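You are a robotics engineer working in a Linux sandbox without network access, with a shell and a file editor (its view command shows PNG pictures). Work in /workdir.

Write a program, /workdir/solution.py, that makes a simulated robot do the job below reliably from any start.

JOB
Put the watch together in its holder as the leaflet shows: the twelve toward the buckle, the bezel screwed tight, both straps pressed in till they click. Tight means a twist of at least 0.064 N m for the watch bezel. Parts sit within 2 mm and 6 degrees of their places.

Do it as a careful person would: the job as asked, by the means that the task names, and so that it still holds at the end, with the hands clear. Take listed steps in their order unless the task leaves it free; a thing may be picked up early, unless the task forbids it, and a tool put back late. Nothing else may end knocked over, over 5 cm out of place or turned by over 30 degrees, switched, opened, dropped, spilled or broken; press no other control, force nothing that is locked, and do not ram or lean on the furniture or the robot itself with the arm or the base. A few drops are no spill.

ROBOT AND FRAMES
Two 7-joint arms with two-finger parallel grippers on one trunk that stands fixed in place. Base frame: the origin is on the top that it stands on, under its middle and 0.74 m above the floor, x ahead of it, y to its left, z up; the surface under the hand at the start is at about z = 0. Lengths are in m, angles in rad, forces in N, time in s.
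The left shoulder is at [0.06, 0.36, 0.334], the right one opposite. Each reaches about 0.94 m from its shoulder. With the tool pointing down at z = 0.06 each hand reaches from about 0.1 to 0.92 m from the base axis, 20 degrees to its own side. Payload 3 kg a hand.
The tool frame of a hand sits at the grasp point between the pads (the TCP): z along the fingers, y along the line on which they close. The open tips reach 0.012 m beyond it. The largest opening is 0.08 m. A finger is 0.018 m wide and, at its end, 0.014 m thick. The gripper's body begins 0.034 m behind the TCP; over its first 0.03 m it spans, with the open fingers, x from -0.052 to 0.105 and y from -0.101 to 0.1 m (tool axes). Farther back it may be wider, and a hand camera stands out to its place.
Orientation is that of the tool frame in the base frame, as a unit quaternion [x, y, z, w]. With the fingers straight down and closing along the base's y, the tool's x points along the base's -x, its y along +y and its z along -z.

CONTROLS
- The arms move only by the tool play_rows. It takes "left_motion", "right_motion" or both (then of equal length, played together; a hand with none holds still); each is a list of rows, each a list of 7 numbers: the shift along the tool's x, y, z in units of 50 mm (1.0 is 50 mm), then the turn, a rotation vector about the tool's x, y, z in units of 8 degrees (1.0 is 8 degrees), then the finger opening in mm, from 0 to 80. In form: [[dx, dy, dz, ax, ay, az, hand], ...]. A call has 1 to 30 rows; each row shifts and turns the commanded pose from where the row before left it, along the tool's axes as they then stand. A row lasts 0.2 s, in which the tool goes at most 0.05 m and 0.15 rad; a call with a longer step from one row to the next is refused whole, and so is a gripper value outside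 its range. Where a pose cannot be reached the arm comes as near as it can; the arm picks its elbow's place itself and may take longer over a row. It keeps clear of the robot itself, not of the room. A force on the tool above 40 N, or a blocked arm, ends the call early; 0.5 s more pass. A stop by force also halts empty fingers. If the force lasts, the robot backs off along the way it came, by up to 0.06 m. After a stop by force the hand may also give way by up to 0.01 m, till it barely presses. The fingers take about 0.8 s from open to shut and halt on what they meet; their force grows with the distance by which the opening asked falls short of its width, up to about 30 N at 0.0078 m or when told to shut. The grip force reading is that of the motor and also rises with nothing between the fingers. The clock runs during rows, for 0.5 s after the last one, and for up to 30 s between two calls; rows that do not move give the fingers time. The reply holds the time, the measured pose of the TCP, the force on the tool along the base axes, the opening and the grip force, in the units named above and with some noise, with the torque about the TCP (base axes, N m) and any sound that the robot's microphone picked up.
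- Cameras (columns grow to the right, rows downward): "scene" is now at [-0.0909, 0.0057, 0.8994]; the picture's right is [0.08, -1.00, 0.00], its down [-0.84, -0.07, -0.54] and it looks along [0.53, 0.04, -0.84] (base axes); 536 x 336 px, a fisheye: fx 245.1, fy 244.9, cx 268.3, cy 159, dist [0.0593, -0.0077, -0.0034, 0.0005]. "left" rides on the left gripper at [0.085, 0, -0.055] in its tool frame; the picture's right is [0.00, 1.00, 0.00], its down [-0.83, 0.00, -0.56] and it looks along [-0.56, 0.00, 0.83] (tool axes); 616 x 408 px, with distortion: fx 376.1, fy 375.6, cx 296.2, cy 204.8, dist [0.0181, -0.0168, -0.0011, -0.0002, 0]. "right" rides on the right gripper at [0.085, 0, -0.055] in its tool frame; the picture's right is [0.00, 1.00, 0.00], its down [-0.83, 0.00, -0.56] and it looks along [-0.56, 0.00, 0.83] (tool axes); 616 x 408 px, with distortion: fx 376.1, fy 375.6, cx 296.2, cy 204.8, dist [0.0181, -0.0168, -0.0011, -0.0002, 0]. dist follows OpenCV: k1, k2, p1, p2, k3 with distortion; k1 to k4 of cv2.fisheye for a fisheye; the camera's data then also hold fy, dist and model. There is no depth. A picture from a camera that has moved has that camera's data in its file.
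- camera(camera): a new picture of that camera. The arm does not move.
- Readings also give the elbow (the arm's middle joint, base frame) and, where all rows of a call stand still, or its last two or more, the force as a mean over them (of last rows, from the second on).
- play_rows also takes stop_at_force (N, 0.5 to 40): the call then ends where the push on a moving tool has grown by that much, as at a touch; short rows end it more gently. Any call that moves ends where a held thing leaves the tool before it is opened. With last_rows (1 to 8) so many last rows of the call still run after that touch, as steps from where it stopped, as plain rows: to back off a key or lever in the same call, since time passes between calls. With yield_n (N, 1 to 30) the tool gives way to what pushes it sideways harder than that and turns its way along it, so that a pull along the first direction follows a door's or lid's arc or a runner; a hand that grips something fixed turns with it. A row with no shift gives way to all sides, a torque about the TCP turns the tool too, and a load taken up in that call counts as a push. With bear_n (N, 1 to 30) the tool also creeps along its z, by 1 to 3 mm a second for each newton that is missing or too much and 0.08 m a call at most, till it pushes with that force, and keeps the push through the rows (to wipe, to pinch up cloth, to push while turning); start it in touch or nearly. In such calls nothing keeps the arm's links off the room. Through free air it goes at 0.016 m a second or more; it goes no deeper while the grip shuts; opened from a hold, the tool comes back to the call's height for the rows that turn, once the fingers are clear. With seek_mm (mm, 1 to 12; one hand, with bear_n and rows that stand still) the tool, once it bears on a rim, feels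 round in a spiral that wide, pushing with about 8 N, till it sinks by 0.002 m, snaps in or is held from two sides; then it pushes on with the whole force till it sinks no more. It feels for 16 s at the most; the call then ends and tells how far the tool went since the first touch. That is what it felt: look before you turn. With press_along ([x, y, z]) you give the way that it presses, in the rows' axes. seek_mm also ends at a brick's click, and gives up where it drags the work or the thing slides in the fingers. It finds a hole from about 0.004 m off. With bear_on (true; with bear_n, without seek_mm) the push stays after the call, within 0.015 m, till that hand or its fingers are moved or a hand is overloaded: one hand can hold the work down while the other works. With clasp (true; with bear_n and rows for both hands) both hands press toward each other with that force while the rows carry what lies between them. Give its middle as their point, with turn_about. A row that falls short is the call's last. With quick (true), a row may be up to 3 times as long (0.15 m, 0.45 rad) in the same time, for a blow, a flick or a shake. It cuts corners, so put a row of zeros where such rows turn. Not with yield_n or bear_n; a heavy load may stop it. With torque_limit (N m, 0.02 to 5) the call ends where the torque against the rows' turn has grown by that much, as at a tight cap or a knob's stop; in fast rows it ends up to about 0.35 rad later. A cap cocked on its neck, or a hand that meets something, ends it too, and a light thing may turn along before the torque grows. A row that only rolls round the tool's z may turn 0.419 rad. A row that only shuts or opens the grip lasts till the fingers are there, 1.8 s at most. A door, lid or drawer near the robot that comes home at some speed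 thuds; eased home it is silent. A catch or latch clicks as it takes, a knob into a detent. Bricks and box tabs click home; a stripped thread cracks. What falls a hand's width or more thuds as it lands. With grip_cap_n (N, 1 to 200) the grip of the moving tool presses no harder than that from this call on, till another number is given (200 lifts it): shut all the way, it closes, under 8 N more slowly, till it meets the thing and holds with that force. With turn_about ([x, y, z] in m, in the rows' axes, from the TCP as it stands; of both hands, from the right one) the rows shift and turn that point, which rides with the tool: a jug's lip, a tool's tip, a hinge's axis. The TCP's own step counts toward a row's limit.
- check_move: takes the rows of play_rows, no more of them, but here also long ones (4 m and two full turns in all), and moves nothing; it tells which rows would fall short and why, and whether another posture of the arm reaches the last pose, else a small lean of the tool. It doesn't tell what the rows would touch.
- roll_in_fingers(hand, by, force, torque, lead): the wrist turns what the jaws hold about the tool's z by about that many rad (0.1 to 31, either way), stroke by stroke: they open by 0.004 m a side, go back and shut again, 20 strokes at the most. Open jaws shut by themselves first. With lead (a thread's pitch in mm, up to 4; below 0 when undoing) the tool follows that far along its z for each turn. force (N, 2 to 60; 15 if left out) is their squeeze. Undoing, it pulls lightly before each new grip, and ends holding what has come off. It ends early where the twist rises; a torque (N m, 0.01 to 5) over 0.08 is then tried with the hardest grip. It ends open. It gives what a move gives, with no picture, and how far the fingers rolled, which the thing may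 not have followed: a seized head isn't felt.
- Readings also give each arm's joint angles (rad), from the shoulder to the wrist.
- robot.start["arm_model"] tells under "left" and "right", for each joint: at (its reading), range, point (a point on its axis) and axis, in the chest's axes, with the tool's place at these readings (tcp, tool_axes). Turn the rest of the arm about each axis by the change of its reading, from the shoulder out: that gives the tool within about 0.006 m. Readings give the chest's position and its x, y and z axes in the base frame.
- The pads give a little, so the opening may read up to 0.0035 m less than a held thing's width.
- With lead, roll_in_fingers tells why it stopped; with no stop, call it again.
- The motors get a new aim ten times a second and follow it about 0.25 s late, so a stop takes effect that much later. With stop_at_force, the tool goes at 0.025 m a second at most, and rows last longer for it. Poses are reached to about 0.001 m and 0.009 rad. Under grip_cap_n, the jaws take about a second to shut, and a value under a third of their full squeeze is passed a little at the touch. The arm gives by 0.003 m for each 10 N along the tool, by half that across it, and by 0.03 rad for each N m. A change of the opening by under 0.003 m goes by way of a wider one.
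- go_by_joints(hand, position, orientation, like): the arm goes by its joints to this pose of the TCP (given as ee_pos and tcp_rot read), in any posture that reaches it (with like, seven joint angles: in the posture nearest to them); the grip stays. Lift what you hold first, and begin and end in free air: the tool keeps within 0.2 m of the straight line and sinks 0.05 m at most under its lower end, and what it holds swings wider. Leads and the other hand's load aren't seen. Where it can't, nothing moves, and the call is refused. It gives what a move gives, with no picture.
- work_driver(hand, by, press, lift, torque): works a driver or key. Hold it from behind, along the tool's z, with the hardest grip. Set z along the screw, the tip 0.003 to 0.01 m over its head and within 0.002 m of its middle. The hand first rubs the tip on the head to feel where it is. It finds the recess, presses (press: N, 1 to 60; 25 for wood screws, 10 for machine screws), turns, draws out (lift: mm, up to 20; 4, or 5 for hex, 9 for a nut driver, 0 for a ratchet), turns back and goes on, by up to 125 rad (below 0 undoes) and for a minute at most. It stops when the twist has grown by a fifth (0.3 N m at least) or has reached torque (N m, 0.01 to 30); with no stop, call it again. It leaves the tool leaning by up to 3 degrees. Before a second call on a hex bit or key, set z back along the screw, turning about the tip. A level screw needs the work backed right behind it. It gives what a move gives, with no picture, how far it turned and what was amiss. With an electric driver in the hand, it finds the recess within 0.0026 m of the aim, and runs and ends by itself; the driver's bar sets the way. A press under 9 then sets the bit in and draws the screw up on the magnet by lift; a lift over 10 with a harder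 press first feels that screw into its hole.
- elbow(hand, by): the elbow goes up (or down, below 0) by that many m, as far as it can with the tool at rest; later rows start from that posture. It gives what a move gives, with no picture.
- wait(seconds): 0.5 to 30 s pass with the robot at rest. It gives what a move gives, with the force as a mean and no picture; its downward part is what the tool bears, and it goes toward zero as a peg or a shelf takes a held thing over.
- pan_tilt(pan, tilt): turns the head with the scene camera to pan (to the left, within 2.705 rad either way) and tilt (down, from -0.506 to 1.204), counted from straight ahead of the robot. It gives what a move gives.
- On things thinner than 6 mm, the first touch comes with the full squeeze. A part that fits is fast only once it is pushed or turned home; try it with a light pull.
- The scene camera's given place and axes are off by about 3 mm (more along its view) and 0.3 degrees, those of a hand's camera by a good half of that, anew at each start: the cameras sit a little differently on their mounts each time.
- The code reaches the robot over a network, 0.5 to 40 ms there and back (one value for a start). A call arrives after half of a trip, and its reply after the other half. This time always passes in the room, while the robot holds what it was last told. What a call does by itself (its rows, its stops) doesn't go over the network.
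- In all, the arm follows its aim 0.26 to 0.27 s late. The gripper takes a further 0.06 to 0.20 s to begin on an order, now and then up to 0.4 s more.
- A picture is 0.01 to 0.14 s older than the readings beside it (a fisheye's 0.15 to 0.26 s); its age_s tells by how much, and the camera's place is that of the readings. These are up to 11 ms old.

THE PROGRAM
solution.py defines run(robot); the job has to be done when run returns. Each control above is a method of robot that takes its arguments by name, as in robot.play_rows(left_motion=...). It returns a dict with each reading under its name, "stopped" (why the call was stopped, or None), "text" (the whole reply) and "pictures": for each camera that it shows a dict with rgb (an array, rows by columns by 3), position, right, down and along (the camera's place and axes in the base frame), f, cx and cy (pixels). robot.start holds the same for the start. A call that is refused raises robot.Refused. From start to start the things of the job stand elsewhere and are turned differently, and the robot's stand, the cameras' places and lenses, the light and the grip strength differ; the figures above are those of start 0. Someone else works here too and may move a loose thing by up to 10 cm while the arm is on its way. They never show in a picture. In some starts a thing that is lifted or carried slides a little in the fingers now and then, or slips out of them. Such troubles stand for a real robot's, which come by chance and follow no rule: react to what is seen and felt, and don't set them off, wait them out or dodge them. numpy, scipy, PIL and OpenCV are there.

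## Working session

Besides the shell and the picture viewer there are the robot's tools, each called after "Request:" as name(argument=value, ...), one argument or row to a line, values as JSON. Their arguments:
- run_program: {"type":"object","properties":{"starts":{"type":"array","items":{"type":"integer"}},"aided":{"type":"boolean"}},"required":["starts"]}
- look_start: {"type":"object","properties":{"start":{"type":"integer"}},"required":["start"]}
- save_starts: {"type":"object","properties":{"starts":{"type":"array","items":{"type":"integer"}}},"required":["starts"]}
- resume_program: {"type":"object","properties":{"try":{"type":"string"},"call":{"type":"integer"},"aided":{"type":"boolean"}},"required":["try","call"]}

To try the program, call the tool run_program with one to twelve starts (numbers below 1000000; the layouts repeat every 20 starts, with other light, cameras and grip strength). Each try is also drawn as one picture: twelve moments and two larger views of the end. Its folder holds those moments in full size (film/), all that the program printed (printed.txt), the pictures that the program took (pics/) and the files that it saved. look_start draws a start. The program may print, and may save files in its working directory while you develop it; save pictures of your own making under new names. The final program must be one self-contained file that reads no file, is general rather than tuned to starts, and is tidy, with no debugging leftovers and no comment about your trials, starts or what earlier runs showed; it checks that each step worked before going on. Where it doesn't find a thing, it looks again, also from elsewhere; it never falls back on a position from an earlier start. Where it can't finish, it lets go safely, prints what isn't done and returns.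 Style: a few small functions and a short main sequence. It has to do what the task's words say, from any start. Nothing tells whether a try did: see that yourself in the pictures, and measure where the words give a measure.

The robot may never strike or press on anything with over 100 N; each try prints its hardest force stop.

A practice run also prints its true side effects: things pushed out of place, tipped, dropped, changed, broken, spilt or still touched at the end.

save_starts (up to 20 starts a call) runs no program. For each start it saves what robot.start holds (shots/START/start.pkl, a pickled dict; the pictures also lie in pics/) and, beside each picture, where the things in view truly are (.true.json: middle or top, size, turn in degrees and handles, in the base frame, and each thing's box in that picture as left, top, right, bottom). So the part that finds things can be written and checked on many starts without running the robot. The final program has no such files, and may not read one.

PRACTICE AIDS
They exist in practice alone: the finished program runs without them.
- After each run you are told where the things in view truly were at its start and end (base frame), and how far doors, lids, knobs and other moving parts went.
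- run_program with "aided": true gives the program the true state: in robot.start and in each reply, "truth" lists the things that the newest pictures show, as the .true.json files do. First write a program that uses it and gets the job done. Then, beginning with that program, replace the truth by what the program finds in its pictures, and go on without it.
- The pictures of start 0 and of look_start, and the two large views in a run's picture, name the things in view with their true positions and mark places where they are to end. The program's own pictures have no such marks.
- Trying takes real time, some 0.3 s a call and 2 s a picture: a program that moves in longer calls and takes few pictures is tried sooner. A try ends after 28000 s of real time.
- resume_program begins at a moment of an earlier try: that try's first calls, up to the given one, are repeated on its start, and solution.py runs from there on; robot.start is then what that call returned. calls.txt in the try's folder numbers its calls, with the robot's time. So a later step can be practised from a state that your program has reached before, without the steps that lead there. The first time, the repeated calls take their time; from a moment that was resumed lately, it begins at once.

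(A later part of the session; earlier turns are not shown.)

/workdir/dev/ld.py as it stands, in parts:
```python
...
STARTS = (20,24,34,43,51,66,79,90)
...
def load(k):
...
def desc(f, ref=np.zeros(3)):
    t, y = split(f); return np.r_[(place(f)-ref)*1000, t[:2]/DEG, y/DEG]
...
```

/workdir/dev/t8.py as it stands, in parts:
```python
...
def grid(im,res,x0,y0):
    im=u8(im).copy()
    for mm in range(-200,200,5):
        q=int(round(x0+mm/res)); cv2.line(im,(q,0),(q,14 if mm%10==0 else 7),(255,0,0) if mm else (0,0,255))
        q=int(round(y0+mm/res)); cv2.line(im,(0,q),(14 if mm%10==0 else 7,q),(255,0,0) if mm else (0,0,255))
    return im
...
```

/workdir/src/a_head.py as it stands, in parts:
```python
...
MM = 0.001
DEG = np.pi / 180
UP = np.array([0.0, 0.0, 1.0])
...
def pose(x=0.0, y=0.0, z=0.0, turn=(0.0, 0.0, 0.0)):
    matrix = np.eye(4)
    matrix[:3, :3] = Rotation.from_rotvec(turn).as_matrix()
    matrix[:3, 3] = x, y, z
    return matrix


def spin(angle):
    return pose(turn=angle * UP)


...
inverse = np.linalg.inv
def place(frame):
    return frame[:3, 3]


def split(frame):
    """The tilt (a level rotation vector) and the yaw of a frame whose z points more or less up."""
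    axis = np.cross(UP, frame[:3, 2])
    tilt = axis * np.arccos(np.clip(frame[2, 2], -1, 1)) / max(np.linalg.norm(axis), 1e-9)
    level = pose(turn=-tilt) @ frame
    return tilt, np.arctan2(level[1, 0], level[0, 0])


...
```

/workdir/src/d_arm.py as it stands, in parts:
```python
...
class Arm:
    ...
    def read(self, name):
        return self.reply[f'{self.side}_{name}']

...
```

View /workdir/pics/z.png

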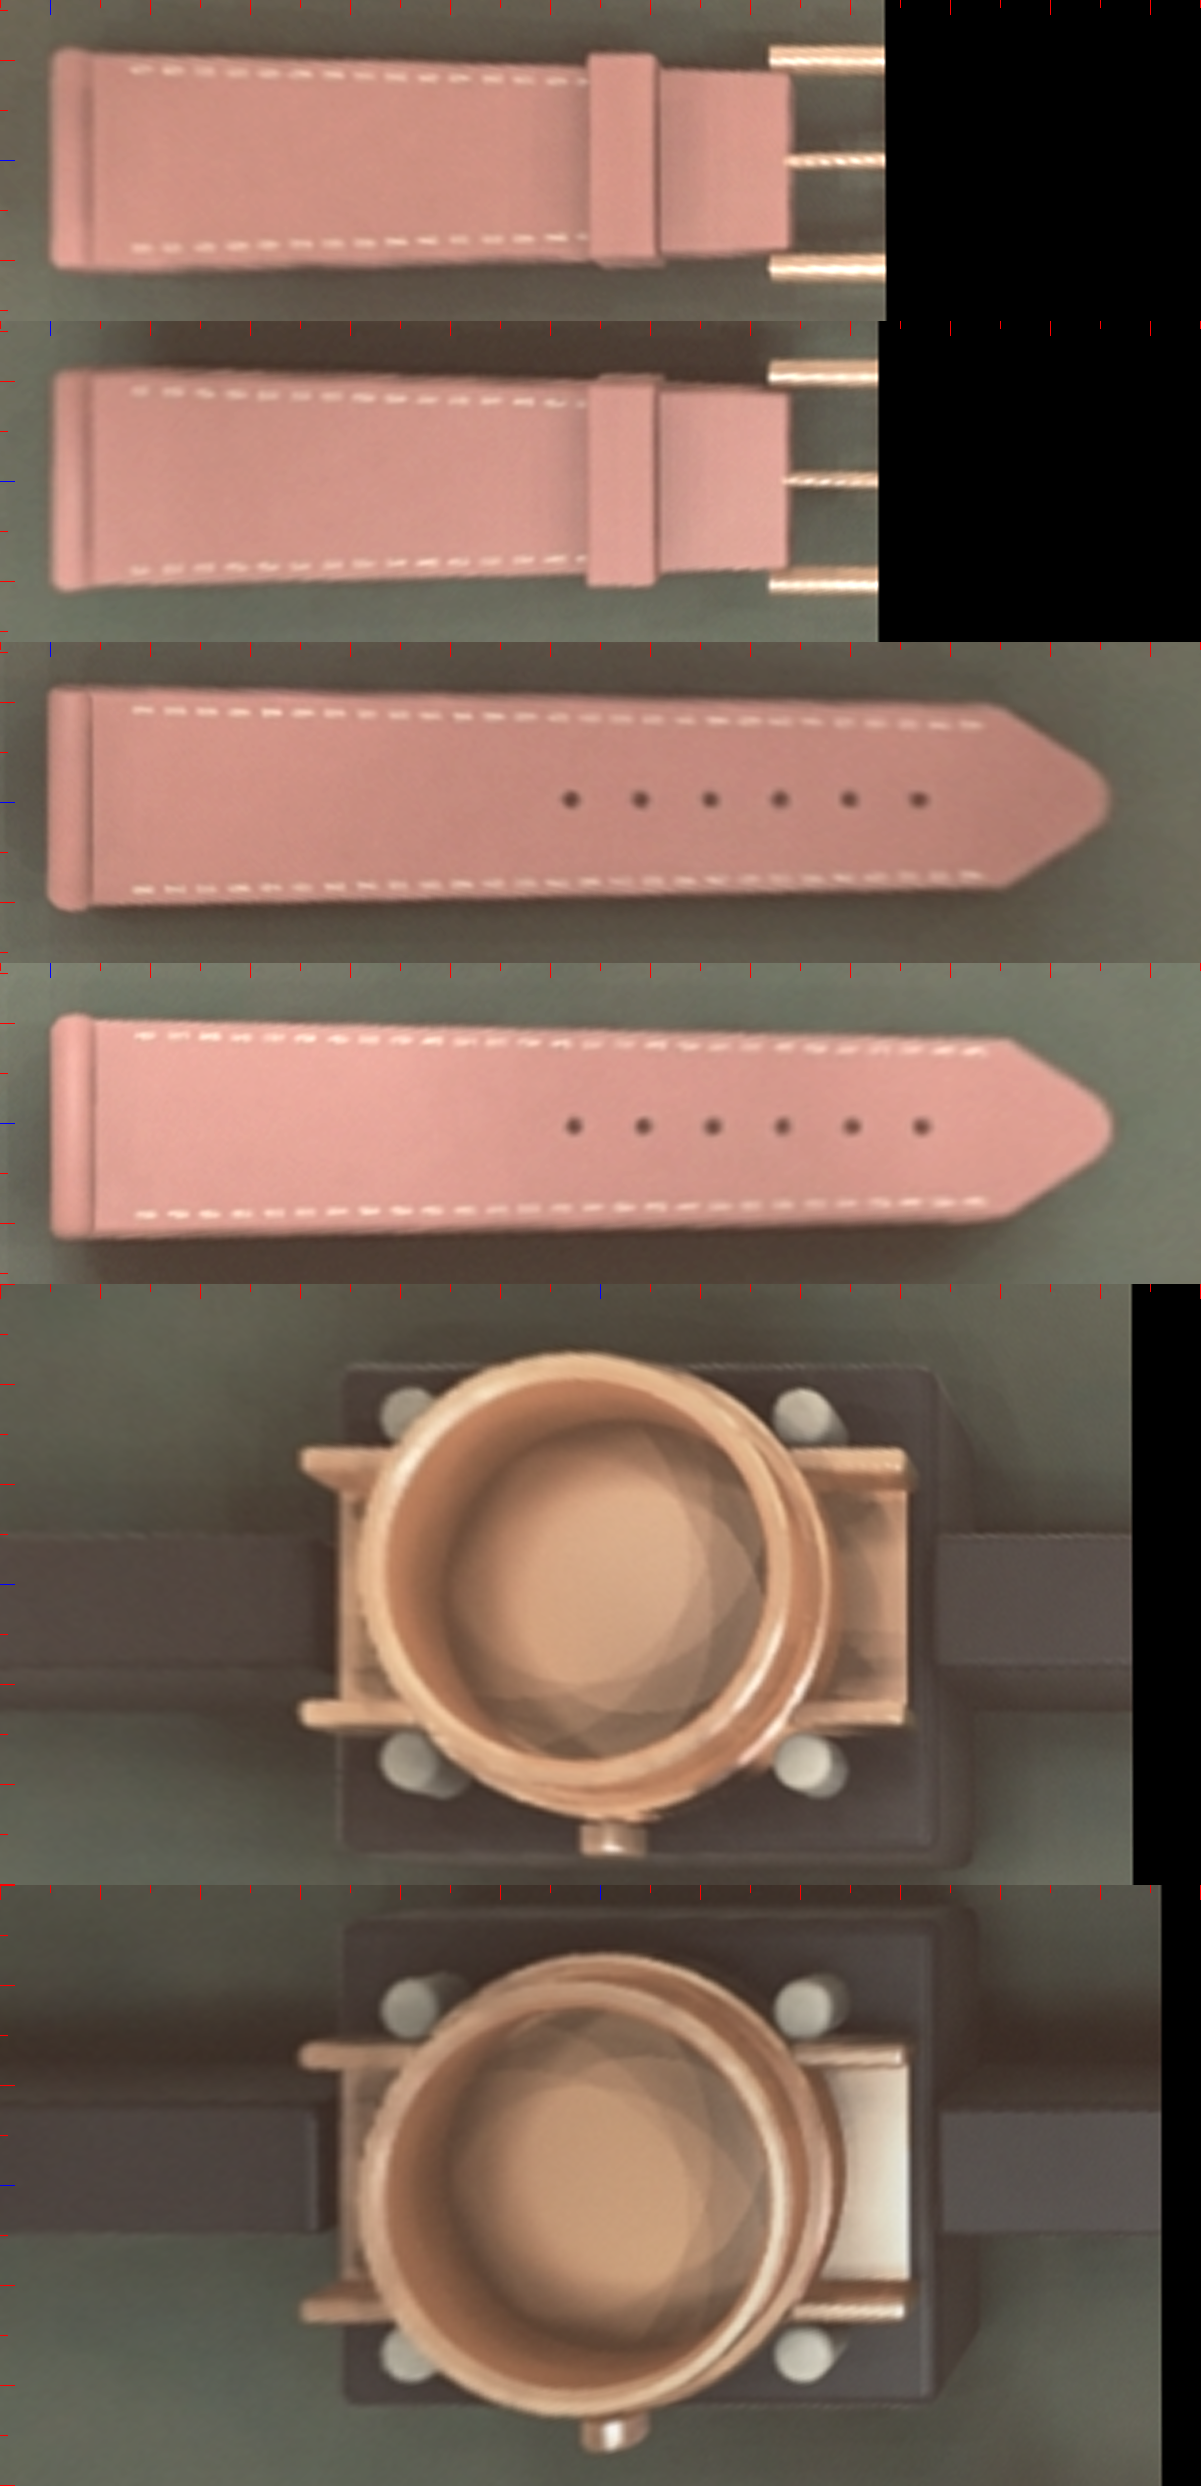

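```bash
cd /workdir && cat > src/b_parts.py <<'E'


# ---------------------------------------------------------------- what the things look like
# An outline is a table of edge points: place, outward normal, height of the wall below it, and the colour
# contrast (inside less outside) that marks it. Lengths are written in mm.

LIGHT = np.array([1.0, 1.0, 1.0])
BLUE = np.array([-3.0, 0.0, 3.0])
PINK = np.array([6.0, -6.0, 0.0])
GLASSY = np.array([-6.0, -6.0, 16.0])


def edge_table(points, normals, wall, contrast):
    count = len(points)
    normals = np.broadcast_to(normals / np.linalg.norm(normals, axis=-1, keepdims=True), (count, 3))
    return np.column_stack([points * MM, normals, np.full(count, wall * MM), np.tile(contrast, (count, 1))])


def circle(radius, centre, contrast, wall=0.0, hole=False, arc=(0, 360), count=48):
    angles = (arc[0] + (arc[1] - arc[0]) * (np.arange(count) + 0.5) / count) * DEG
    outward = np.column_stack([np.cos(angles), np.sin(angles), np.zeros(count)])
    return edge_table(centre + radius * outward, -outward if hole else outward, wall, contrast)


def line(start, end, outward, contrast, wall=0.0, count=8):
    return edge_table(np.linspace(start, end, count), np.array(outward), wall, contrast)


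def mirrored(*edges, axis=1):
    edges = np.vstack(edges)
    image = edges.copy()
    image[:, [axis, axis + 3]] *= -1
    return np.vstack([edges, image])


# In the tool frame.
OPEN_PADS = mirrored(line((8.2, 41.5, 10.8), (8.2, 48, 10.8), (0, 0, 1), -LIGHT, count=10),
                     line((8.2, 49.55, -3.5), (8.2, 49.55, 9), (0, 1, 0), -LIGHT, count=16),
                     line((7.2, 48.3, -4.7), (-2.8, 48.3, -4.7), (0, 1, 0), -LIGHT, count=12))
FINGER_HULL = MM * np.array([(10, -0.5, 12), (10, 15, 12), (-10, -0.5, 12), (-10, -0.5, -6), (13, 30, -22), (-12, 12, -22)])

# In the case's frame: the middle of its mouth, x toward the twelve, the crown at -y.
LUGS = mirrored(mirrored(line((23, 13.6, -6), (29.5, 13.6, -6), (0, 1, 0), LIGHT, wall=1.5),
                         line((30.2, 11.8, -6), (30.2, 13, -6), (1, 0, 0), LIGHT, count=2),
                         line((28.3, 1, -10.5), (28.3, 9, -10.5), (1, 0, 0), LIGHT, count=4)), axis=0)
PEGS = mirrored(mirrored(circle(2.6, (19.6, 17.3, -6), LIGHT, arc=(0, 180), count=5)), axis=0)
CROWN = mirrored(line((0.5, -26.8, -6), (2.2, -26.8, -6), (0, -1, 0), LIGHT, count=4),
                 line((3, -24.5, -6), (3, -26, -6), (1, 0, 0), LIGHT, count=2), axis=0)
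CASE = np.vstack([LUGS, PEGS, CROWN])

# In each part's own frame: the middle of its underside; for a strap, under its rolled end with x along it.
SPACER = np.vstack([circle(18, (0, 0, 4.2), LIGHT, wall=1.5), circle(13.7, (0, 0, 4.2), LIGHT, wall=1, hole=True)])
DIAL = np.vstack([circle(18, (0, 0, 5), LIGHT, count=40), circle(3.8, (-7.9, 0, 5), PINK, count=24)]
                 + [circle(1.8, (x, y, 5), -LIGHT, count=6) for x, y in ((-9, 5.2), (-8.7, -5.5), (-4.7, -4.3))])
RIM = np.vstack([circle(18, (0, 0, 1.7), BLUE, wall=1.4), circle(15.3, (0, 0, 1.7), BLUE, wall=1.4, hole=True)])
GLASS = circle(18, (0, 0, 2), GLASSY, wall=2, count=72)
BEZEL = np.vstack([circle(22.7, (0, 0, 7.5), LIGHT, wall=1.5), circle(17, (0, 0, 7.5), LIGHT, wall=1, hole=True)])
STRAP_ROOT = mirrored(line((0, 1, 2.3), (0, 9, 2.3), (-1, 0, 0), PINK, count=6),
                      line((5, 10.6, 3), (50, 9.6, 3), (0, 1, 0), PINK, wall=2.5, count=16))
BUCKLE_STRAP = np.vstack([STRAP_ROOT, mirrored(line((74, 2.5, 3), (74, 8, 3), (1, 0, 0), PINK, count=5),
                                               line((77, 9.6, 3), (86, 9.6, 3), (0, -1, 0), LIGHT, count=5),
                                               line((77, 11.8, 3), (86, 11.8, 3), (0, 1, 0), LIGHT, count=5),
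                                               line((90, 2, 3), (90, 8, 3), (1, 0, 0), LIGHT, count=3))])
LONG_STRAP = np.vstack([STRAP_ROOT, mirrored(line((76, 9.2, 3), (94, 8.9, 3), (0, 1, 0), PINK, wall=2.5, count=10),
                                             line((96.5, 8.2, 3), (104.5, 2.8, 3), (2, 3, 0), PINK, wall=2.5))])
E
cat > src/c_view.py <<'E'


# ---------------------------------------------------------------- seeing

class View:
    """A picture with its camera; colours are kept as logarithms, so that contrasts do not depend on the light."""

    def __init__(self, picture):
        self.picture = picture
        self.frame = np.eye(4)
        self.frame[:3] = np.column_stack([picture[key] for key in ('right', 'down', 'along', 'position')])
        self.colour = np.log(cv2.GaussianBlur(picture['rgb'].astype(np.float32), (0, 0), 0.7) + 8)
        self.clear = np.ones(self.colour.shape[:2], np.float32)

    def pixels(self, points):
        x, y, z = np.moveaxis((points - place(self.frame)) @ self.frame[:3, :3], -1, 0)
        x, y, k = x / np.maximum(z, MM), y / np.maximum(z, MM), self.picture['dist']
        square = x * x + y * y
        if self.picture['model'] == 'fisheye':
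            angle = np.arctan(np.sqrt(square))
            gain = angle * np.polyval([*k[3::-1], 1], angle ** 2) / np.sqrt(square + 1e-12)
            x, y = x * gain, y * gain
        else:
            gain = np.polyval([k[4], k[1], k[0], 1], np.minimum(square, 2))
            x, y = (x * gain + 2 * k[2] * x * y + k[3] * (square + 2 * x * x),
                    y * gain + 2 * k[3] * x * y + k[2] * (square + 2 * y * y))
        u, v = self.picture['f'] * x + self.picture['cx'], self.picture['fy'] * y + self.picture['cy']
        return np.stack([u, v], -1).astype(np.float32)

    def sample(self, points):
        return cv2.remap(self.colour, self.pixels(points), None, cv2.INTER_LINEAR, borderMode=cv2.BORDER_REPLICATE)

    def sees(self, points):
        return cv2.remap(self.clear, self.pixels(points), None, cv2.INTER_LINEAR, borderValue=0) > 0.99

    def hide_fingers(self, tool, opening):
        for side in (-1, 1):
            corners = (FINGER_HULL + [0, opening / 2, 0]) * [1, side, 1]
            outline = self.pixels(carried(corners, tool))
            cv2.fillConvexPoly(self.clear, cv2.convexHull(outline.astype(np.int32)), 0)

    def agreement(self, edges, frames, reach):
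        """For each frame, how well each edge point shows its contrast (-1 to 1); the first frame decides which are in view."""
        points, normals, wall, contrast = edges[:, :3], edges[:, 3:6], edges[:, 6], edges[:, 7:]
        camera = place(inverse(frames[0]) @ self.frame)
        wall_shows = np.sum((camera - points) * normals, axis=1) > 0
        points = points - np.outer(wall_shows * wall, UP)
        shown = self.sees(carried(points, frames[:1]))[0]
        if not shown.any():
            return np.zeros((len(frames), 0))
        reach = max(reach, np.linalg.norm(camera) / self.picture['f'])
        inside, outside = (self.sample(carried((points + way * reach * normals)[shown], frames)) for way in (-1, 1))
        return np.tanh(np.sum((inside - outside) * contrast[shown], axis=-1))

    def slopes(self, ground, contrast):
        """Over a level grid of points, the direction in which a contrast rises; strong and weak edges count nearly alike."""
        tone = cv2.GaussianBlur(self.sample(ground) @ np.float32(contrast), (0, 0), 0.7)
        slope = 2.5 * np.stack(np.gradient(tone), -1)
        return slope / np.sqrt(1 + np.sum(slope ** 2, axis=-1, keepdims=True)) * self.sees(ground)[..., None]


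def score(edges, views, frames, reach=0.8 * MM):
    found = np.hstack([view.agreement(edges, frames, reach) for view in views])
    return found.sum(axis=1) / max(found.shape[1], 0.6 * len(edges))


def within(shift, turn):
    return np.r_[np.broadcast_to(shift, 3) * MM, np.broadcast_to(turn, 3) * DEG]


def fit(edges, views, guess, spread, rounds=30, count=240):
    """The frame near the guess at which the edges match the views best, and its score.

    It evolves a cloud of trial frames; spread is the guess's uncertainty along and about its own axes."""
    random = np.random.default_rng(0)
    mean, cloud = np.zeros(6), np.eye(6)
    for reach in np.geomspace(1.5 * MM, 0.3 * MM, rounds):
        trials = np.vstack([mean, random.multivariate_normal(mean, cloud, count)])
        moves = np.tile(np.eye(4), (len(trials), 1, 1))
        moves[:, :3, 3] = trials[:, :3] * spread[:3]
        moves[:, :3, :3] = Rotation.from_rotvec(trials[:, 3:] * spread[3:]).as_matrix()
        merit = score(edges, views, guess @ moves, reach) - 0.003 * np.sum(trials ** 2, axis=1)
        best = trials[np.argsort(-merit)[:count // 10]]
        cloud = 0.5 * cloud + 0.5 * (best - mean).T @ (best - mean) / len(best)
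        mean = best.mean(axis=0)
    frame = guess @ pose(*mean[:3] * spread[:3], turn=mean[3:] * spread[3:])
    return frame, score(edges, views, frame[None])[0]


def level_grid(centre, half, cell):
    steps = np.arange(-half, half, cell)
    return centre + np.stack(np.meshgrid(steps, steps, [0.0], indexing='ij'), -1)[:, :, 0]


def stencil(edges, yaw, cell):
    """The inward normals of an outline turned by yaw, drawn on a grid."""
    turn = spin(yaw)[:2, :2]
    cells = np.round(edges[:, :2] @ turn.T / cell).astype(int)
    half = np.abs(cells).max()
    image = np.zeros((2 * half + 1, 2 * half + 1, 2), np.float32)
    np.add.at(image, tuple((cells + half).T), -edges[:, 3:5] @ turn.T)
    return image


def candidates(edges, views, centre, half, yaws, count=6, cell=1.5 * MM):
    """The level frames around the centre at which the outline matches the views best."""
    groups = [edges[(edges[:, 7:] == contrast).all(axis=1)] for contrast in np.unique(edges[:, 7:], axis=0)]
    found = []
    for height in np.arange(8, 48, 6) * MM:
        ground = level_grid((*centre[:2], height), half, cell)
        slopes = [sum(view.slopes(ground, group[0, 7:]) for view in views) for group in groups]
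        for yaw in yaws:
            match = sum(cv2.filter2D(slope, -1, stencil(group, yaw, cell)[..., axis], borderType=cv2.BORDER_CONSTANT)[..., axis]
                        for slope, group in zip(slopes, groups) for axis in (0, 1))
            peaks = np.argwhere((match == cv2.dilate(match, np.ones((15, 15)))) & (match > 0.3 * match.max()))
            found += [(match[i, j], ground[i, j], yaw) for i, j in peaks]
    frames = []
    for _, point, yaw in sorted(found, key=lambda peak: -peak[0]):
        frame = pose(*point - edges[:, 2].mean() * UP) @ spin(yaw)
        if len(frames) < count and all(apart(frame, other) > 15 * MM for other in frames):
            frames.append(frame)
    return frames
E
python - <<'E'
s=open('src/a_head.py').read()
s=s.replace('''def split(frame):''','''def carried(points, frames):
    """Points given in a frame, or in each of a stack of frames, as seen from outside it."""
    return points @ np.swapaxes(frames[..., :3, :3], -1, -2) + frames[..., None, :3, 3]


def apart(one, other):
    return np.linalg.norm(place(one)[:2] - place(other)[:2])


def split(frame):''')
open('src/a_head.py','w').write(s)
E
cd dev && cat >> ld.py <<'E'
TRUE = dict(case=(-0.05,0,.041,-90),spacer=(-0.045,0.165,.023,0),movement=(.015,.1,.023,-115),rim=(.015,-.1,.023,0),bezel=(-.045,-.168,.023,0),buckle=(0.079,-0.068,0.021,-90),long=(0.079,0.0575,0.021,90),glass=(.025,0,.023,0))
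def truef(B,tag): t=TRUE[tag]; return pose(*(B+t[:3]))@spin(t[3]*DEG)
EDG = dict(case=CASE,spacer=SPACER,movement=DIAL,rim=RIM,bezel=BEZEL,buckle=BUCKLE_STRAP,long=LONG_STRAP,glass=GLASS)
ORI = ('case','movement','buckle','long')
E
cat > t9.py <<'E'
from ld import *
D={k:load(k) for k in STARTS}
for tag,E in EDG.items():
    out=[]
    for k in STARTS:
        S,B=D[k]; ref=truef(B,tag)
        V=[s['view'] for s in S if s['tag']==tag]
        f,sc=fit(E,V,ref@pose(0.0015,-0.001,0.002),within(3,(0,0,4 if tag in ORI else 0)))
        g,sg=fit(E,V,ref@pose(0.0015,-0.001,0.002),within(3,(6,6,4 if tag in ORI else 0)))
        d=desc(inverse(ref)@f); e=desc(inverse(ref)@g)
        out.append(np.r_[d[[0,1,2,5]],sc,e,sg])
    out=np.array(out); print(tag.ljust(9),'mean',out.mean(0)); print('          std ',out.std(0))
E
time python t9.py
```

```text
case      mean [ 0.55  0.02 -0.25 -0.03  0.82  0.6  -0.1  -0.16  0.86  1.49 -0.06  0.85]
          std  [0.15 0.06 0.34 0.14 0.02 0.17 0.06 0.32 0.24 0.46 0.16 0.03]
spacer    mean [-0.06 -0.   -0.65  0.    0.94 -0.34  0.26 -1.2   3.54  3.9  -0.    0.96]
          std  [0.16 0.19 0.44 0.   0.02 0.18 0.2  0.39 0.43 0.31 0.   0.01]
movement  mean [-0.14  0.01 -0.21  0.25  0.94 -0.32 -0.07 -0.48 -0.75  1.77  0.32  0.94]
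          std  [0.19 0.07 0.31 0.2  0.   0.2  0.09 0.32 0.18 0.25 0.22 0.  ]
rim       mean [ 0.02 -0.23  0.62  0.    0.85  0.01 -0.07  0.2   3.31  0.09 -0.    0.88]
          std  [0.08 0.12 0.18 0.   0.02 0.07 0.11 0.2  0.26 0.25 0.   0.02]
bezel     mean [-0.   -0.11 -0.23  0.    0.8  -0.02 -0.03 -0.52  1.02  0.24  0.    0.83]
          std  [0.14 0.22 0.15 0.   0.05 0.15 0.41 0.17 2.23 0.31 0.   0.04]
buckle    mean [ 0.05  0.16  0.28 -0.25  0.61  0.07  0.1   1.71  1.02  2.35  0.02  0.67]
          std  [0.2  0.26 0.37 0.19 0.06 0.12 0.21 0.14 0.56 0.21 0.15 0.05]
long      mean [-0.06 -0.09  1.14 -0.05  0.56 -0.04 -0.11  0.99 -1.73 -0.14 -0.04  0.56]
          std  [0.16 0.07 0.26 0.13 0.04 0.16 0.06 0.32 0.57 0.13 0.12 0.04]
glass     mean [ 0.1   0.13 -0.64  0.    0.94  0.09  0.16 -0.72  0.54 -0.14  0.    0.94]
          std  [0.15 0.27 0.28 0.   0.02 0.15 0.26 0.23 0.54 0.21 0.   0.02]
real	0m48.264s
user	0m44.627s
sys	0m3.797s
```

```bash
cd /workdir/dev && cat > t10.py <<'E'
from ld import *
from scipy.optimize import minimize
D={k:load(k) for k in STARTS}
def views(tag, others=()):
    for k in STARTS:
        S,B=D[k]
        for s in S:
            if s['tag']==tag or s['tag'] in others: yield s['view'], truef(B,tag)
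def opt(name,tag,make,x0,others=()):
    VV=list(views(tag,others))
    def f(x,reach=0.4*MM):
        E=make(*x); return -np.hstack([v.agreement(E,fr[None],reach)[0] for v,fr in VV]).mean()
    r=minimize(f,x0,method='Nelder-Mead',options=dict(initial_simplex=np.vstack([x0,np.array(x0)+0.7*np.eye(len(x0))]),xatol=.03,fatol=1e-3))
    print(name.ljust(14),x0,'->',r.x,round(-f(x0),2),round(-r.fun,2),round(-f(r.x,0.8*MM),2))
O=('glass','rim','movement','long','buckle','bezel','spacer')
opt('root end','long',lambda x,z:mirrored(line((x,1,z),(x,9,z),(-1,0,0),PINK)),[0,2.3],O)
opt('root end b','buckle',lambda x,z:mirrored(line((x,1,z),(x,9,z),(-1,0,0),PINK)),[0,2.3],O)
opt('side','long',lambda a,b,z,w:mirrored(line((5,a,z),(94,b,z),(0,1,0),PINK,wall=w,count=20)),[10.6,8.9,3,2.5],O)
opt('side b','buckle',lambda a,b,z,w:mirrored(line((5,a,z),(50,b,z),(0,1,0),PINK,wall=w,count=20)),[10.6,9.6,3,2.5],O)
opt('tip','long',lambda a,b,w:mirrored(line((96.5,a,3),(104.5,b,3),(2,3,0),PINK,wall=w)),[8.2,2.8,2.5],O)
opt('b end','buckle',lambda x,z:mirrored(line((x,2.5,z),(x,8,z),(1,0,0),PINK)),[74,3],O+('survey',))
opt('b in','buckle',lambda y,z:mirrored(line((77,y,z),(86,y,z),(0,-1,0),LIGHT)),[9.6,3],O+('survey',))
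opt('b out','buckle',lambda y,z:mirrored(line((77,y,z),(86,y,z),(0,1,0),LIGHT)),[11.8,3],O+('survey',))
opt('b bar','buckle',lambda x,z:mirrored(line((x,2,z),(x,8,z),(1,0,0),LIGHT)),[90,3],O+('survey',))
q=lambda e:mirrored(mirrored(e),axis=0)
opt('lug','case',lambda y,z,w:q(line((23,y,z),(29.5,y,z),(0,1,0),LIGHT,wall=w)),[13.6,-6,1.5],O)
opt('lug end','case',lambda x,z,w:q(line((x,11.8,z),(x,13,z),(1,0,0),LIGHT,wall=w,count=2)),[30.2,-6,0.5],O)
opt('plate','case',lambda x,z,w:q(line((x,1,z),(x,9,z),(1,0,0),LIGHT,wall=w,count=4)),[28.3,-10.5,0],O)
opt('pegs','case',lambda r,x,y,z,w:q(circle(r,(x,y,z),LIGHT,arc=(0,180),wall=w,count=8)),[2.6,19.6,17.3,-6,0],O)
opt('crown','case',lambda y,z:mirrored(line((0.5,y,z),(2.2,y,z),(0,-1,0),LIGHT),axis=0),[-26.8,-6],O)
opt('body','case',lambda r,z,w:mirrored(mirrored(circle(r,(0,0,z),LIGHT,arc=(55,80),wall=w,count=8)),axis=0),[22.5,-4,0],O)
opt('bore','case',lambda r,z:circle(r,(0,0,z),LIGHT,hole=True),[18.5,0],O)
opt('spacer out','spacer',lambda r,z,w:circle(r,(0,0,z),LIGHT,wall=w),[18,4.2,1.5],O)
opt('spacer in','spacer',lambda r,z,w:circle(r,(0,0,z),LIGHT,wall=w,hole=True),[13.7,4.2,1],O)
opt('rim out','rim',lambda r,z,w:circle(r,(0,0,z),BLUE,wall=w),[18,1.7,1.4],O)
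opt('rim in','rim',lambda r,z,w:circle(r,(0,0,z),BLUE,wall=w,hole=True),[15.3,1.7,1.4],O)
opt('glass','glass',lambda r,z,w:circle(r,(0,0,z),GLASSY,wall=w),[18,2,2],O)
opt('bezel out','bezel',lambda r,z,w:circle(r,(0,0,z),LIGHT,wall=w),[22.7,7.5,1.5],O)
opt('bezel in','bezel',lambda r,z,w:circle(r,(0,0,z),LIGHT,wall=w,hole=True),[17,7.5,1],O)
opt('dial','movement',lambda r,z,w:circle(r,(0,0,z),LIGHT,wall=w),[18,5,0],O)
E
time python t10.py
```

```text
root end       [0, 2.3] -> [ 0.44 -0.44] 0.29 0.34 0.45
root end b     [0, 2.3] -> [0.11 3.74] 0.45 0.6 0.76
side           [10.6, 8.9, 3, 2.5] -> [11.46  9.62  2.34  3.05] 0.29 0.39 0.51
side b         [10.6, 9.6, 3, 2.5] -> [11.35 10.32  1.98  2.48] 0.36 0.44 0.54
tip            [8.2, 2.8, 2.5] -> [9.02 3.93 1.46] 0.41 0.51 0.73
b end          [74, 3] -> [74.34  2.66] 0.45 0.5 0.58
b in           [9.6, 3] -> [9.11 1.56] 0.6 0.81 0.85
b out          [11.8, 3] -> [11.84  1.48] 0.65 0.82 0.86
b bar          [90, 3] -> [89.3   1.46] 0.28 0.81 0.83
lug            [13.6, -6, 1.5] -> [14.01 -6.97 -0.17] 0.71 0.76 0.85
lug end        [30.2, -6, 0.5] -> [30.13 -6.05  0.77] 0.66 0.68 0.78
plate          [28.3, -10.5, 0] -> [29.04 -9.85  1.74] -0.12 0.66 0.72
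pegs           [2.6, 19.6, 17.3, -6, 0] -> [ 2.66 19.83 17.71 -7.02  0.02] 0.61 0.82 0.9
crown          [-26.8, -6] -> [-27.    -7.34] 0.5 0.69 0.79
body           [22.5, -4, 0] -> [23.28 -6.47 -0.05] 0.25 0.66 0.76
bore           [18.5, 0] -> [18.46 -1.47] 0.26 0.62 0.75
spacer out     [18, 4.2, 1.5] -> [18.31  3.17  0.07] 0.71 0.77 0.86
spacer in      [13.7, 4.2, 1] -> [14.15  3.42  0.45] 0.67 0.89 0.95
rim out        [18, 1.7, 1.4] -> [18.2   1.43  0.89] 0.72 0.73 0.88
rim in         [15.3, 1.7, 1.4] -> [15.75  1.25  0.51] 0.53 0.72 0.87
glass          [18, 2, 2] -> [18.13  1.14  1.33] 0.7 0.74 0.82
bezel out      [22.7, 7.5, 1.5] -> [23.02  6.84  3.52] 0.55 0.63 0.82
bezel in       [17, 7.5, 1] -> [17.12  6.9  -0.12] 0.8 0.87 0.96
dial           [18, 5, 0] -> [18.13  4.97  0.72] 0.83 0.9 0.94
real	0m56.185s
user	0m52.385s
sys	0m3.963s
```

```bash
cd /workdir && python - <<'E'
s=open('src/b_parts.py').read()
i=s.index("# In the case's frame")
s=s[:i]+'''# In the case's frame: the middle of its mouth, x toward the twelve, the crown at -y.
LUGS = mirrored(mirrored(line((23, 14, -7), (29.5, 14, -7), (0, 1, 0), LIGHT),
                         line((30.1, 11.8, -6), (30.1, 13, -6), (1, 0, 0), LIGHT, wall=0.8, count=2),
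                         line((29, 1, -9.9), (29, 9, -9.9), (1, 0, 0), LIGHT, wall=1.7, count=4)), axis=0)
PEGS = mirrored(mirrored(circle(2.7, (19.8, 17.7, -7), LIGHT, arc=(0, 180), count=5)), axis=0)
CROWN = mirrored(line((0.5, -27, -7.3), (2.2, -27, -7.3), (0, -1, 0), LIGHT, count=4),
                 line((3.2, -25, -7.3), (3.2, -26.3, -7.3), (1, 0, 0), LIGHT, count=2), axis=0)
CASE = np.vstack([LUGS, PEGS, CROWN])

# In each part's own frame: the middle of its underside; for a strap, under its rolled end with x along it.
SPACER = np.vstack([circle(18.3, (0, 0, 3.3), LIGHT), circle(14.1, (0, 0, 3.4), LIGHT, wall=0.5, hole=True)])
DIAL = np.vstack([circle(18.1, (0, 0, 5), LIGHT, wall=0.7, count=40), circle(3.8, (-7.9, 0, 5), PINK, count=24)]
                 + [circle(1.8, (x, y, 5), -LIGHT, count=6) for x, y in ((-9, 5.2), (-8.7, -5.5), (-4.7, -4.3))])
RIM = np.vstack([circle(18.2, (0, 0, 1.4), BLUE, wall=0.9), circle(15.7, (0, 0, 1.3), BLUE, wall=0.5, hole=True)])
GLASS = circle(18.1, (0, 0, 1.3), GLASSY, wall=1.3, count=72)
BEZEL = np.vstack([circle(23, (0, 0, 6.9), LIGHT, wall=3), circle(17.1, (0, 0, 6.9), LIGHT, hole=True)])
STRAP_ROOT = mirrored(line((0, 1, 2.3), (0, 9, 2.3), (-1, 0, 0), LEATHER, count=6),
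                      line((5, 11, 2.5), (50, 10, 2.5), (0, 1, 0), LEATHER, wall=2.5, count=16))
BUCKLE_STRAP = np.vstack([STRAP_ROOT, mirrored(line((74.2, 2.5, 2.7), (74.2, 8, 2.7), (1, 0, 0), LEATHER, count=5),
                                               line((77, 9.1, 1.5), (86, 9.1, 1.5), (0, -1, 0), LIGHT, count=5),
                                               line((77, 11.8, 1.5), (86, 11.8, 1.5), (0, 1, 0), LIGHT, count=5),
                                               line((89.3, 2, 1.5), (89.3, 8, 1.5), (1, 0, 0), LIGHT, count=3))])
LONG_STRAP = np.vstack([STRAP_ROOT, mirrored(line((76, 9.6, 2.5), (94, 9.3, 2.5), (0, 1, 0), LEATHER, wall=2.5, count=10),
                                             line((96.5, 8.7, 2.5), (104.5, 3.4, 2.5), (2, 3, 0), LEATHER, wall=1.5))])
'''
s=s.replace("GLASSY = ","LEATHER = np.array([8.0, -6.0, 0.0])\nGLASSY = ")
open('src/b_parts.py','w').write(s)
E
cd dev && sed -i 's/PINK/LEATHER/g' t10.py && (head -20 t10.py > t11.py; python t11.py & python t9.py; wait)
```

```text
root end       [0, 2.3] -> [0.46 0.65] 0.59 0.7 0.78
root end b     [0, 2.3] -> [0.27 3.65] 0.72 0.85 0.95
side           [10.6, 8.9, 3, 2.5] -> [10.99  9.15  2.66  2.4 ] 0.75 0.77 0.89
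side b         [10.6, 9.6, 3, 2.5] -> [10.9   9.68  2.34  2.51] 0.79 0.82 0.92
tip            [8.2, 2.8, 2.5] -> [8.72 3.66 2.64] 0.68 0.77 0.93
case      mean [-0.02  0.04  0.07  0.03  0.92  0.02 -0.04  0.02  0.41  0.26 -0.01  0.92]
          std  [0.15 0.08 0.28 0.13 0.02 0.15 0.06 0.3  0.27 0.11 0.16 0.02]
spacer    mean [-0.21  0.18 -0.31  0.    0.96 -0.25  0.23 -0.49  1.07  0.85 -0.    0.97]
          std  [0.17 0.16 0.34 0.   0.01 0.19 0.18 0.4  0.44 0.69 0.   0.01]
movement  mean [-0.23 -0.04 -0.33  0.19  0.94 -0.27 -0.05 -0.39 -0.18  0.4   0.29  0.94]
          std  [0.19 0.09 0.31 0.12 0.   0.2  0.08 0.32 0.11 0.26 0.1  0.  ]
rim       mean [ 0.04  0.11 -0.1   0.    0.9   0.03  0.13 -0.15  0.48 -0.08 -0.    0.9 ]
          std  [0.08 0.11 0.19 0.   0.01 0.07 0.11 0.21 0.29 0.24 0.   0.01]
bezel     mean [-0.03 -0.23 -0.41  0.    0.88 -0.04 -0.14 -0.55  0.37  0.12  0.    0.88]
          std  [0.16 0.37 0.32 0.   0.03 0.17 0.47 0.27 1.01 0.28 0.   0.03]
buckle    mean [-0.43  0.01  0.03  0.06  0.95 -0.38  0.02  0.47 -0.47  0.81  0.04  0.95]
          std  [0.15 0.2  0.22 0.12 0.01 0.14 0.19 0.13 0.28 0.25 0.12 0.01]
long      mean [ 0.33 -0.01  0.06 -0.06  0.95  0.37 -0.03 -0.35 -0.04 -0.35 -0.05  0.95]
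          std  [0.13 0.07 0.23 0.11 0.01 0.14 0.06 0.29 0.35 0.12 0.12 0.01]
glass     mean [ 0.1   0.14 -0.18  0.    0.94  0.1   0.18 -0.33  1.   -0.14 -0.    0.95]
          std  [0.15 0.26 0.28 0.   0.01 0.14 0.27 0.24 0.52 0.24 0.   0.02]
```

```bash
cd /workdir && python - <<'E'
s=open('src/b_parts.py').read()
s=s.replace("line((0, 1, 2.3), (0, 9, 2.3), (-1, 0, 0), LEATHER, count=6)","line((0.35, 1, 3.6), (0.35, 9, 3.6), (-1, 0, 0), LEATHER, wall=2.8, count=6)")
s=s.replace("line((5, 11, 2.5), (50, 10, 2.5)","line((5, 10.9, 2.5), (50, 9.85, 2.5)").replace("line((76, 9.6, 2.5), (94, 9.3, 2.5)","line((76, 9.5, 2.6), (94, 9.15, 2.6)").replace("(104.5, 3.4, 2.5), (2, 3, 0), LEATHER, wall=1.5","(104.5, 3.6, 2.5), (2, 3, 0), LEATHER, wall=2.5")
s=s.replace("GLASSY = ","GREEN = np.array([-13.0, 11.0, 0.0])\nGLASSY = ")
s=s.replace("# In the case's frame","""# Around the middle of the board.
MAT = mirrored(mirrored(line((5, 103, 0), (195, 103, 0), (0, 1, 0), GREEN, count=20),
                        line((203, 5, 0), (203, 95, 0), (1, 0, 0), GREEN, count=10)), axis=0)

# In the case's frame""")
open('src/b_parts.py','w').write(s)
E
cd dev && cat > t11.py <<'E'
from ld import *
for k in STARTS:
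    S,B=load(k)
    v=View([s for s in S if s['tag']=='scene'][0]['pic'])
    t=time.time()
    C=candidates(MAT,[v],(0.35,0),0.55,np.arange(0,180,10)*DEG,count=3,cell=5*MM)
    print(k,'board',[(desc(c,B)[[0,1,2,5]].round(0),round(score(MAT,[v],c[None],6*MM)[0],2)) for c in C],round(time.time()-t,1))
for k in range(20):
    s=pickle.load(open(f'/workdir/shots/{k}/start.pkl','rb')); v=View(s['pictures']['scene'])
    C=candidates(MAT,[v],(0.35,0),0.55,np.arange(0,180,10)*DEG,count=1,cell=5*MM)
    print(k,[(desc(c)[[0,1,2,5]].round(0),round(score(MAT,[v],c[None],6*MM)[0],2)) for c in C],end='; ')
E
cat > t12.py <<'E'
from ld import *
D={k:load(k) for k in STARTS}
for tag,E in EDG.items():
    for k in STARTS:
        S,B=D[k]; ref=truef(B,tag)
        V=[s['view'] for s in S if s['tag']=='survey' and s['side']=='right']
        t=time.time()
        C=candidates(E,V,B,0.3,np.arange(0,360,10)*DEG if tag in ORI else [0],count=4)
        t1=time.time()-t
        out=[]
        for c in C:
            f,sc=fit(E,V,c,within((2,2,4),(8,8,6 if tag in ORI else 0)),rounds=16,count=120)
            near=min(TRUE,key=lambda n:apart(truef(B,n),f)); near=near if apart(truef(B,near),f)<0.02 else '-'
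            out.append(f"{near}:{sc:.2f}"+(str(desc(inverse(ref)@f).round(0).astype(int)) if near==tag else ''))
        print(tag,k,*out,round(t1,1),round(time.time()-t,1))
E
python t11.py > o1.txt & python t12.py; wait; cat o1.txt
```

```text
Still running in the background as job /tmp/bash_jobs.1000/daa4c81833a7 (pid 3150).
```

```bash
cat /tmp/bash_jobs.1000/daa4c81833a7/stdout; cat /workdir/dev/o1.txt; top -b -n1 | head -15
```

```text
20 board [(array([ 2., -5., 32., 90.]), np.float64(0.55)), (array([-148.,  110.,   32.,    0.]), np.float64(0.37)), (array([-18.,   0.,  44., 100.]), np.float64(0.36))] 6.1
24 board [(array([12.,  5.,  8., 90.]), np.float64(0.64)), (array([-3., -5., 44., 90.]), np.float64(0.63)), (array([-18.,   0.,  44., 100.]), np.float64(0.37))] 6.4
34 board [(array([ 7., 10., 14., 90.]), np.float64(0.45)), (array([-3., -5., 44., 90.]), np.float64(0.42)), (array([82., 10.,  8., 90.]), np.float64(0.38))] 6.2
43 board [(array([ 7.,  0., 20., 90.]), np.float64(0.6)), (array([77.,  5.,  8., 90.]), np.float64(0.37)), (array([-13.,   0.,  32., 100.]), np.float64(0.34))] 6.3
51 board [(array([ 2.,  0., 14., 90.]), np.float64(0.6)), (array([-13., -10.,  44.,  90.]), np.float64(0.6)), (array([-28.,   0.,  44., 100.]), np.float64(0.36))] 6.0
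66 board [(array([ 2.,  0., 20., 90.]), np.float64(0.59)), (array([-18.,   0.,  32., 100.]), np.float64(0.37)), (array([-48.,  -5.,  38.,  90.]), np.float64(0.33))] 5.9
79 board [(array([ 7.,  5., 20., 90.]), np.float64(0.57)), (array([-13.,  10.,  32., 100.]), np.float64(0.34)), (array([-43.,   0.,  38.,  90.]), np.float64(0.35))] 6.0
90 board [(array([ 2.,  0., 20., 90.]), np.float64(0.56)), (array([ -8., -15.,  44.,  90.]), np.float64(0.54)), (array([-48., -15.,  38.,  90.]), np.float64(0.35))] 6.2
0 [(array([295.,   0.,  20.,  90.]), np.float64(0.58))]; 1 [(array([295.,   0.,  20.,  90.]), np.float64(0.53))]; 2 [(array([295.,   5.,  14.,  90.]), np.float64(0.52))]; 3 [(array([245., 100.,  14.,  90.]), np.float64(0.65))]; 4 [(array([195.,  60.,   8.,  90.]), np.float64(0.62))]; 5 [(array([195.,  50.,   8.,  90.]), np.float64(0.59))]; 6 [(array([240.,  50.,  14.,  90.]), np.float64(0.58))]; 7 [(array([285.,   0.,  20.,  90.]), np.float64(0.51))]; 8 [(array([295., 100.,  14.,  90.]), np.float64(0.59))]; 9 [(array([290.,  60.,  20.,  90.]), np.float64(0.62))]; 10 [(array([290., 160.,   8.,  90.]), np.float64(0.56))]; 11 [(array([285., 110.,  14.,  90.]), np.float64(0.59))]; 12 [(array([290.,   0.,  20.,  90.]), np.float64(0.62))]; 13 [(array([295.,   0.,  14.,  90.]), np.float64(0.57))]; 14 [(array([295., 200.,  14.,  90.]), np.float64(0.43))]; 15 [(array([295., 145.,  20.,  90.]), np.float64(0.57))]; 16 [(array([285.,  -5.,  26.,  90.]), np.float64(0.64))]; 17 [(array([285.,  45.,  14.,  90.]), np.float64(0.64))]; 18 [(array([250.,  45.,  14.,  90.]), np.float64(0.66))]; 19 [(array([240.,   5.,  14.,  90.]), np.float64(0.63))]; top - 19:40:56 up  2:07,  0 users,  load average: 1.25, 1.11, 0.76
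Tasks: 76 total, 2 running, 74 sleep, 0 d-sleep, 0 stopped, 0 zombie
%Cpu(s): 48.8 us,  2.4 sy,  0.0 ni, 46.3 id,  2.4 wa,  0.0 hi,  0.0 si,  0.0 st 
MiB Mem :   3987.2 total,   2654.1 free,   1212.6 used,    339.4 buff/cache     
MiB Swap:      0.0 total,      0.0 free,      0.0 used.   2774.7 avail Mem 

  PID USER      PR  NI    VIRT    RES    SHR S  %CPU  %MEM     TIME+ COMMAND
 3156 agent     20   0 1380892 923964  48980 R  98.9  22.6  10:12.68 python3.13
    1 root      10 -10   62088  11160   9096 S   0.0   0.3   0:14.84 process_a+
    2 root      20   0       0      0      0 S   0.0   0.0   0:00.00 kthreadd
    3 root      20   0       0      0      0 S   0.0   0.0   0:00.00 pool_work+
    4 root       0 -20       0      0      0 I   0.0   0.0   0:00.00 kworker/R+
    5 root       0 -20       0      0      0 I   0.0   0.0   0:00.00 kworker/R+
    6 root       0 -20       0      0      0 I   0.0   0.0   0:00.00 kworker/R+
    7 root       0 -20       0      0      0 I   0.0   0.0   0:00.00 kworker/R+
```

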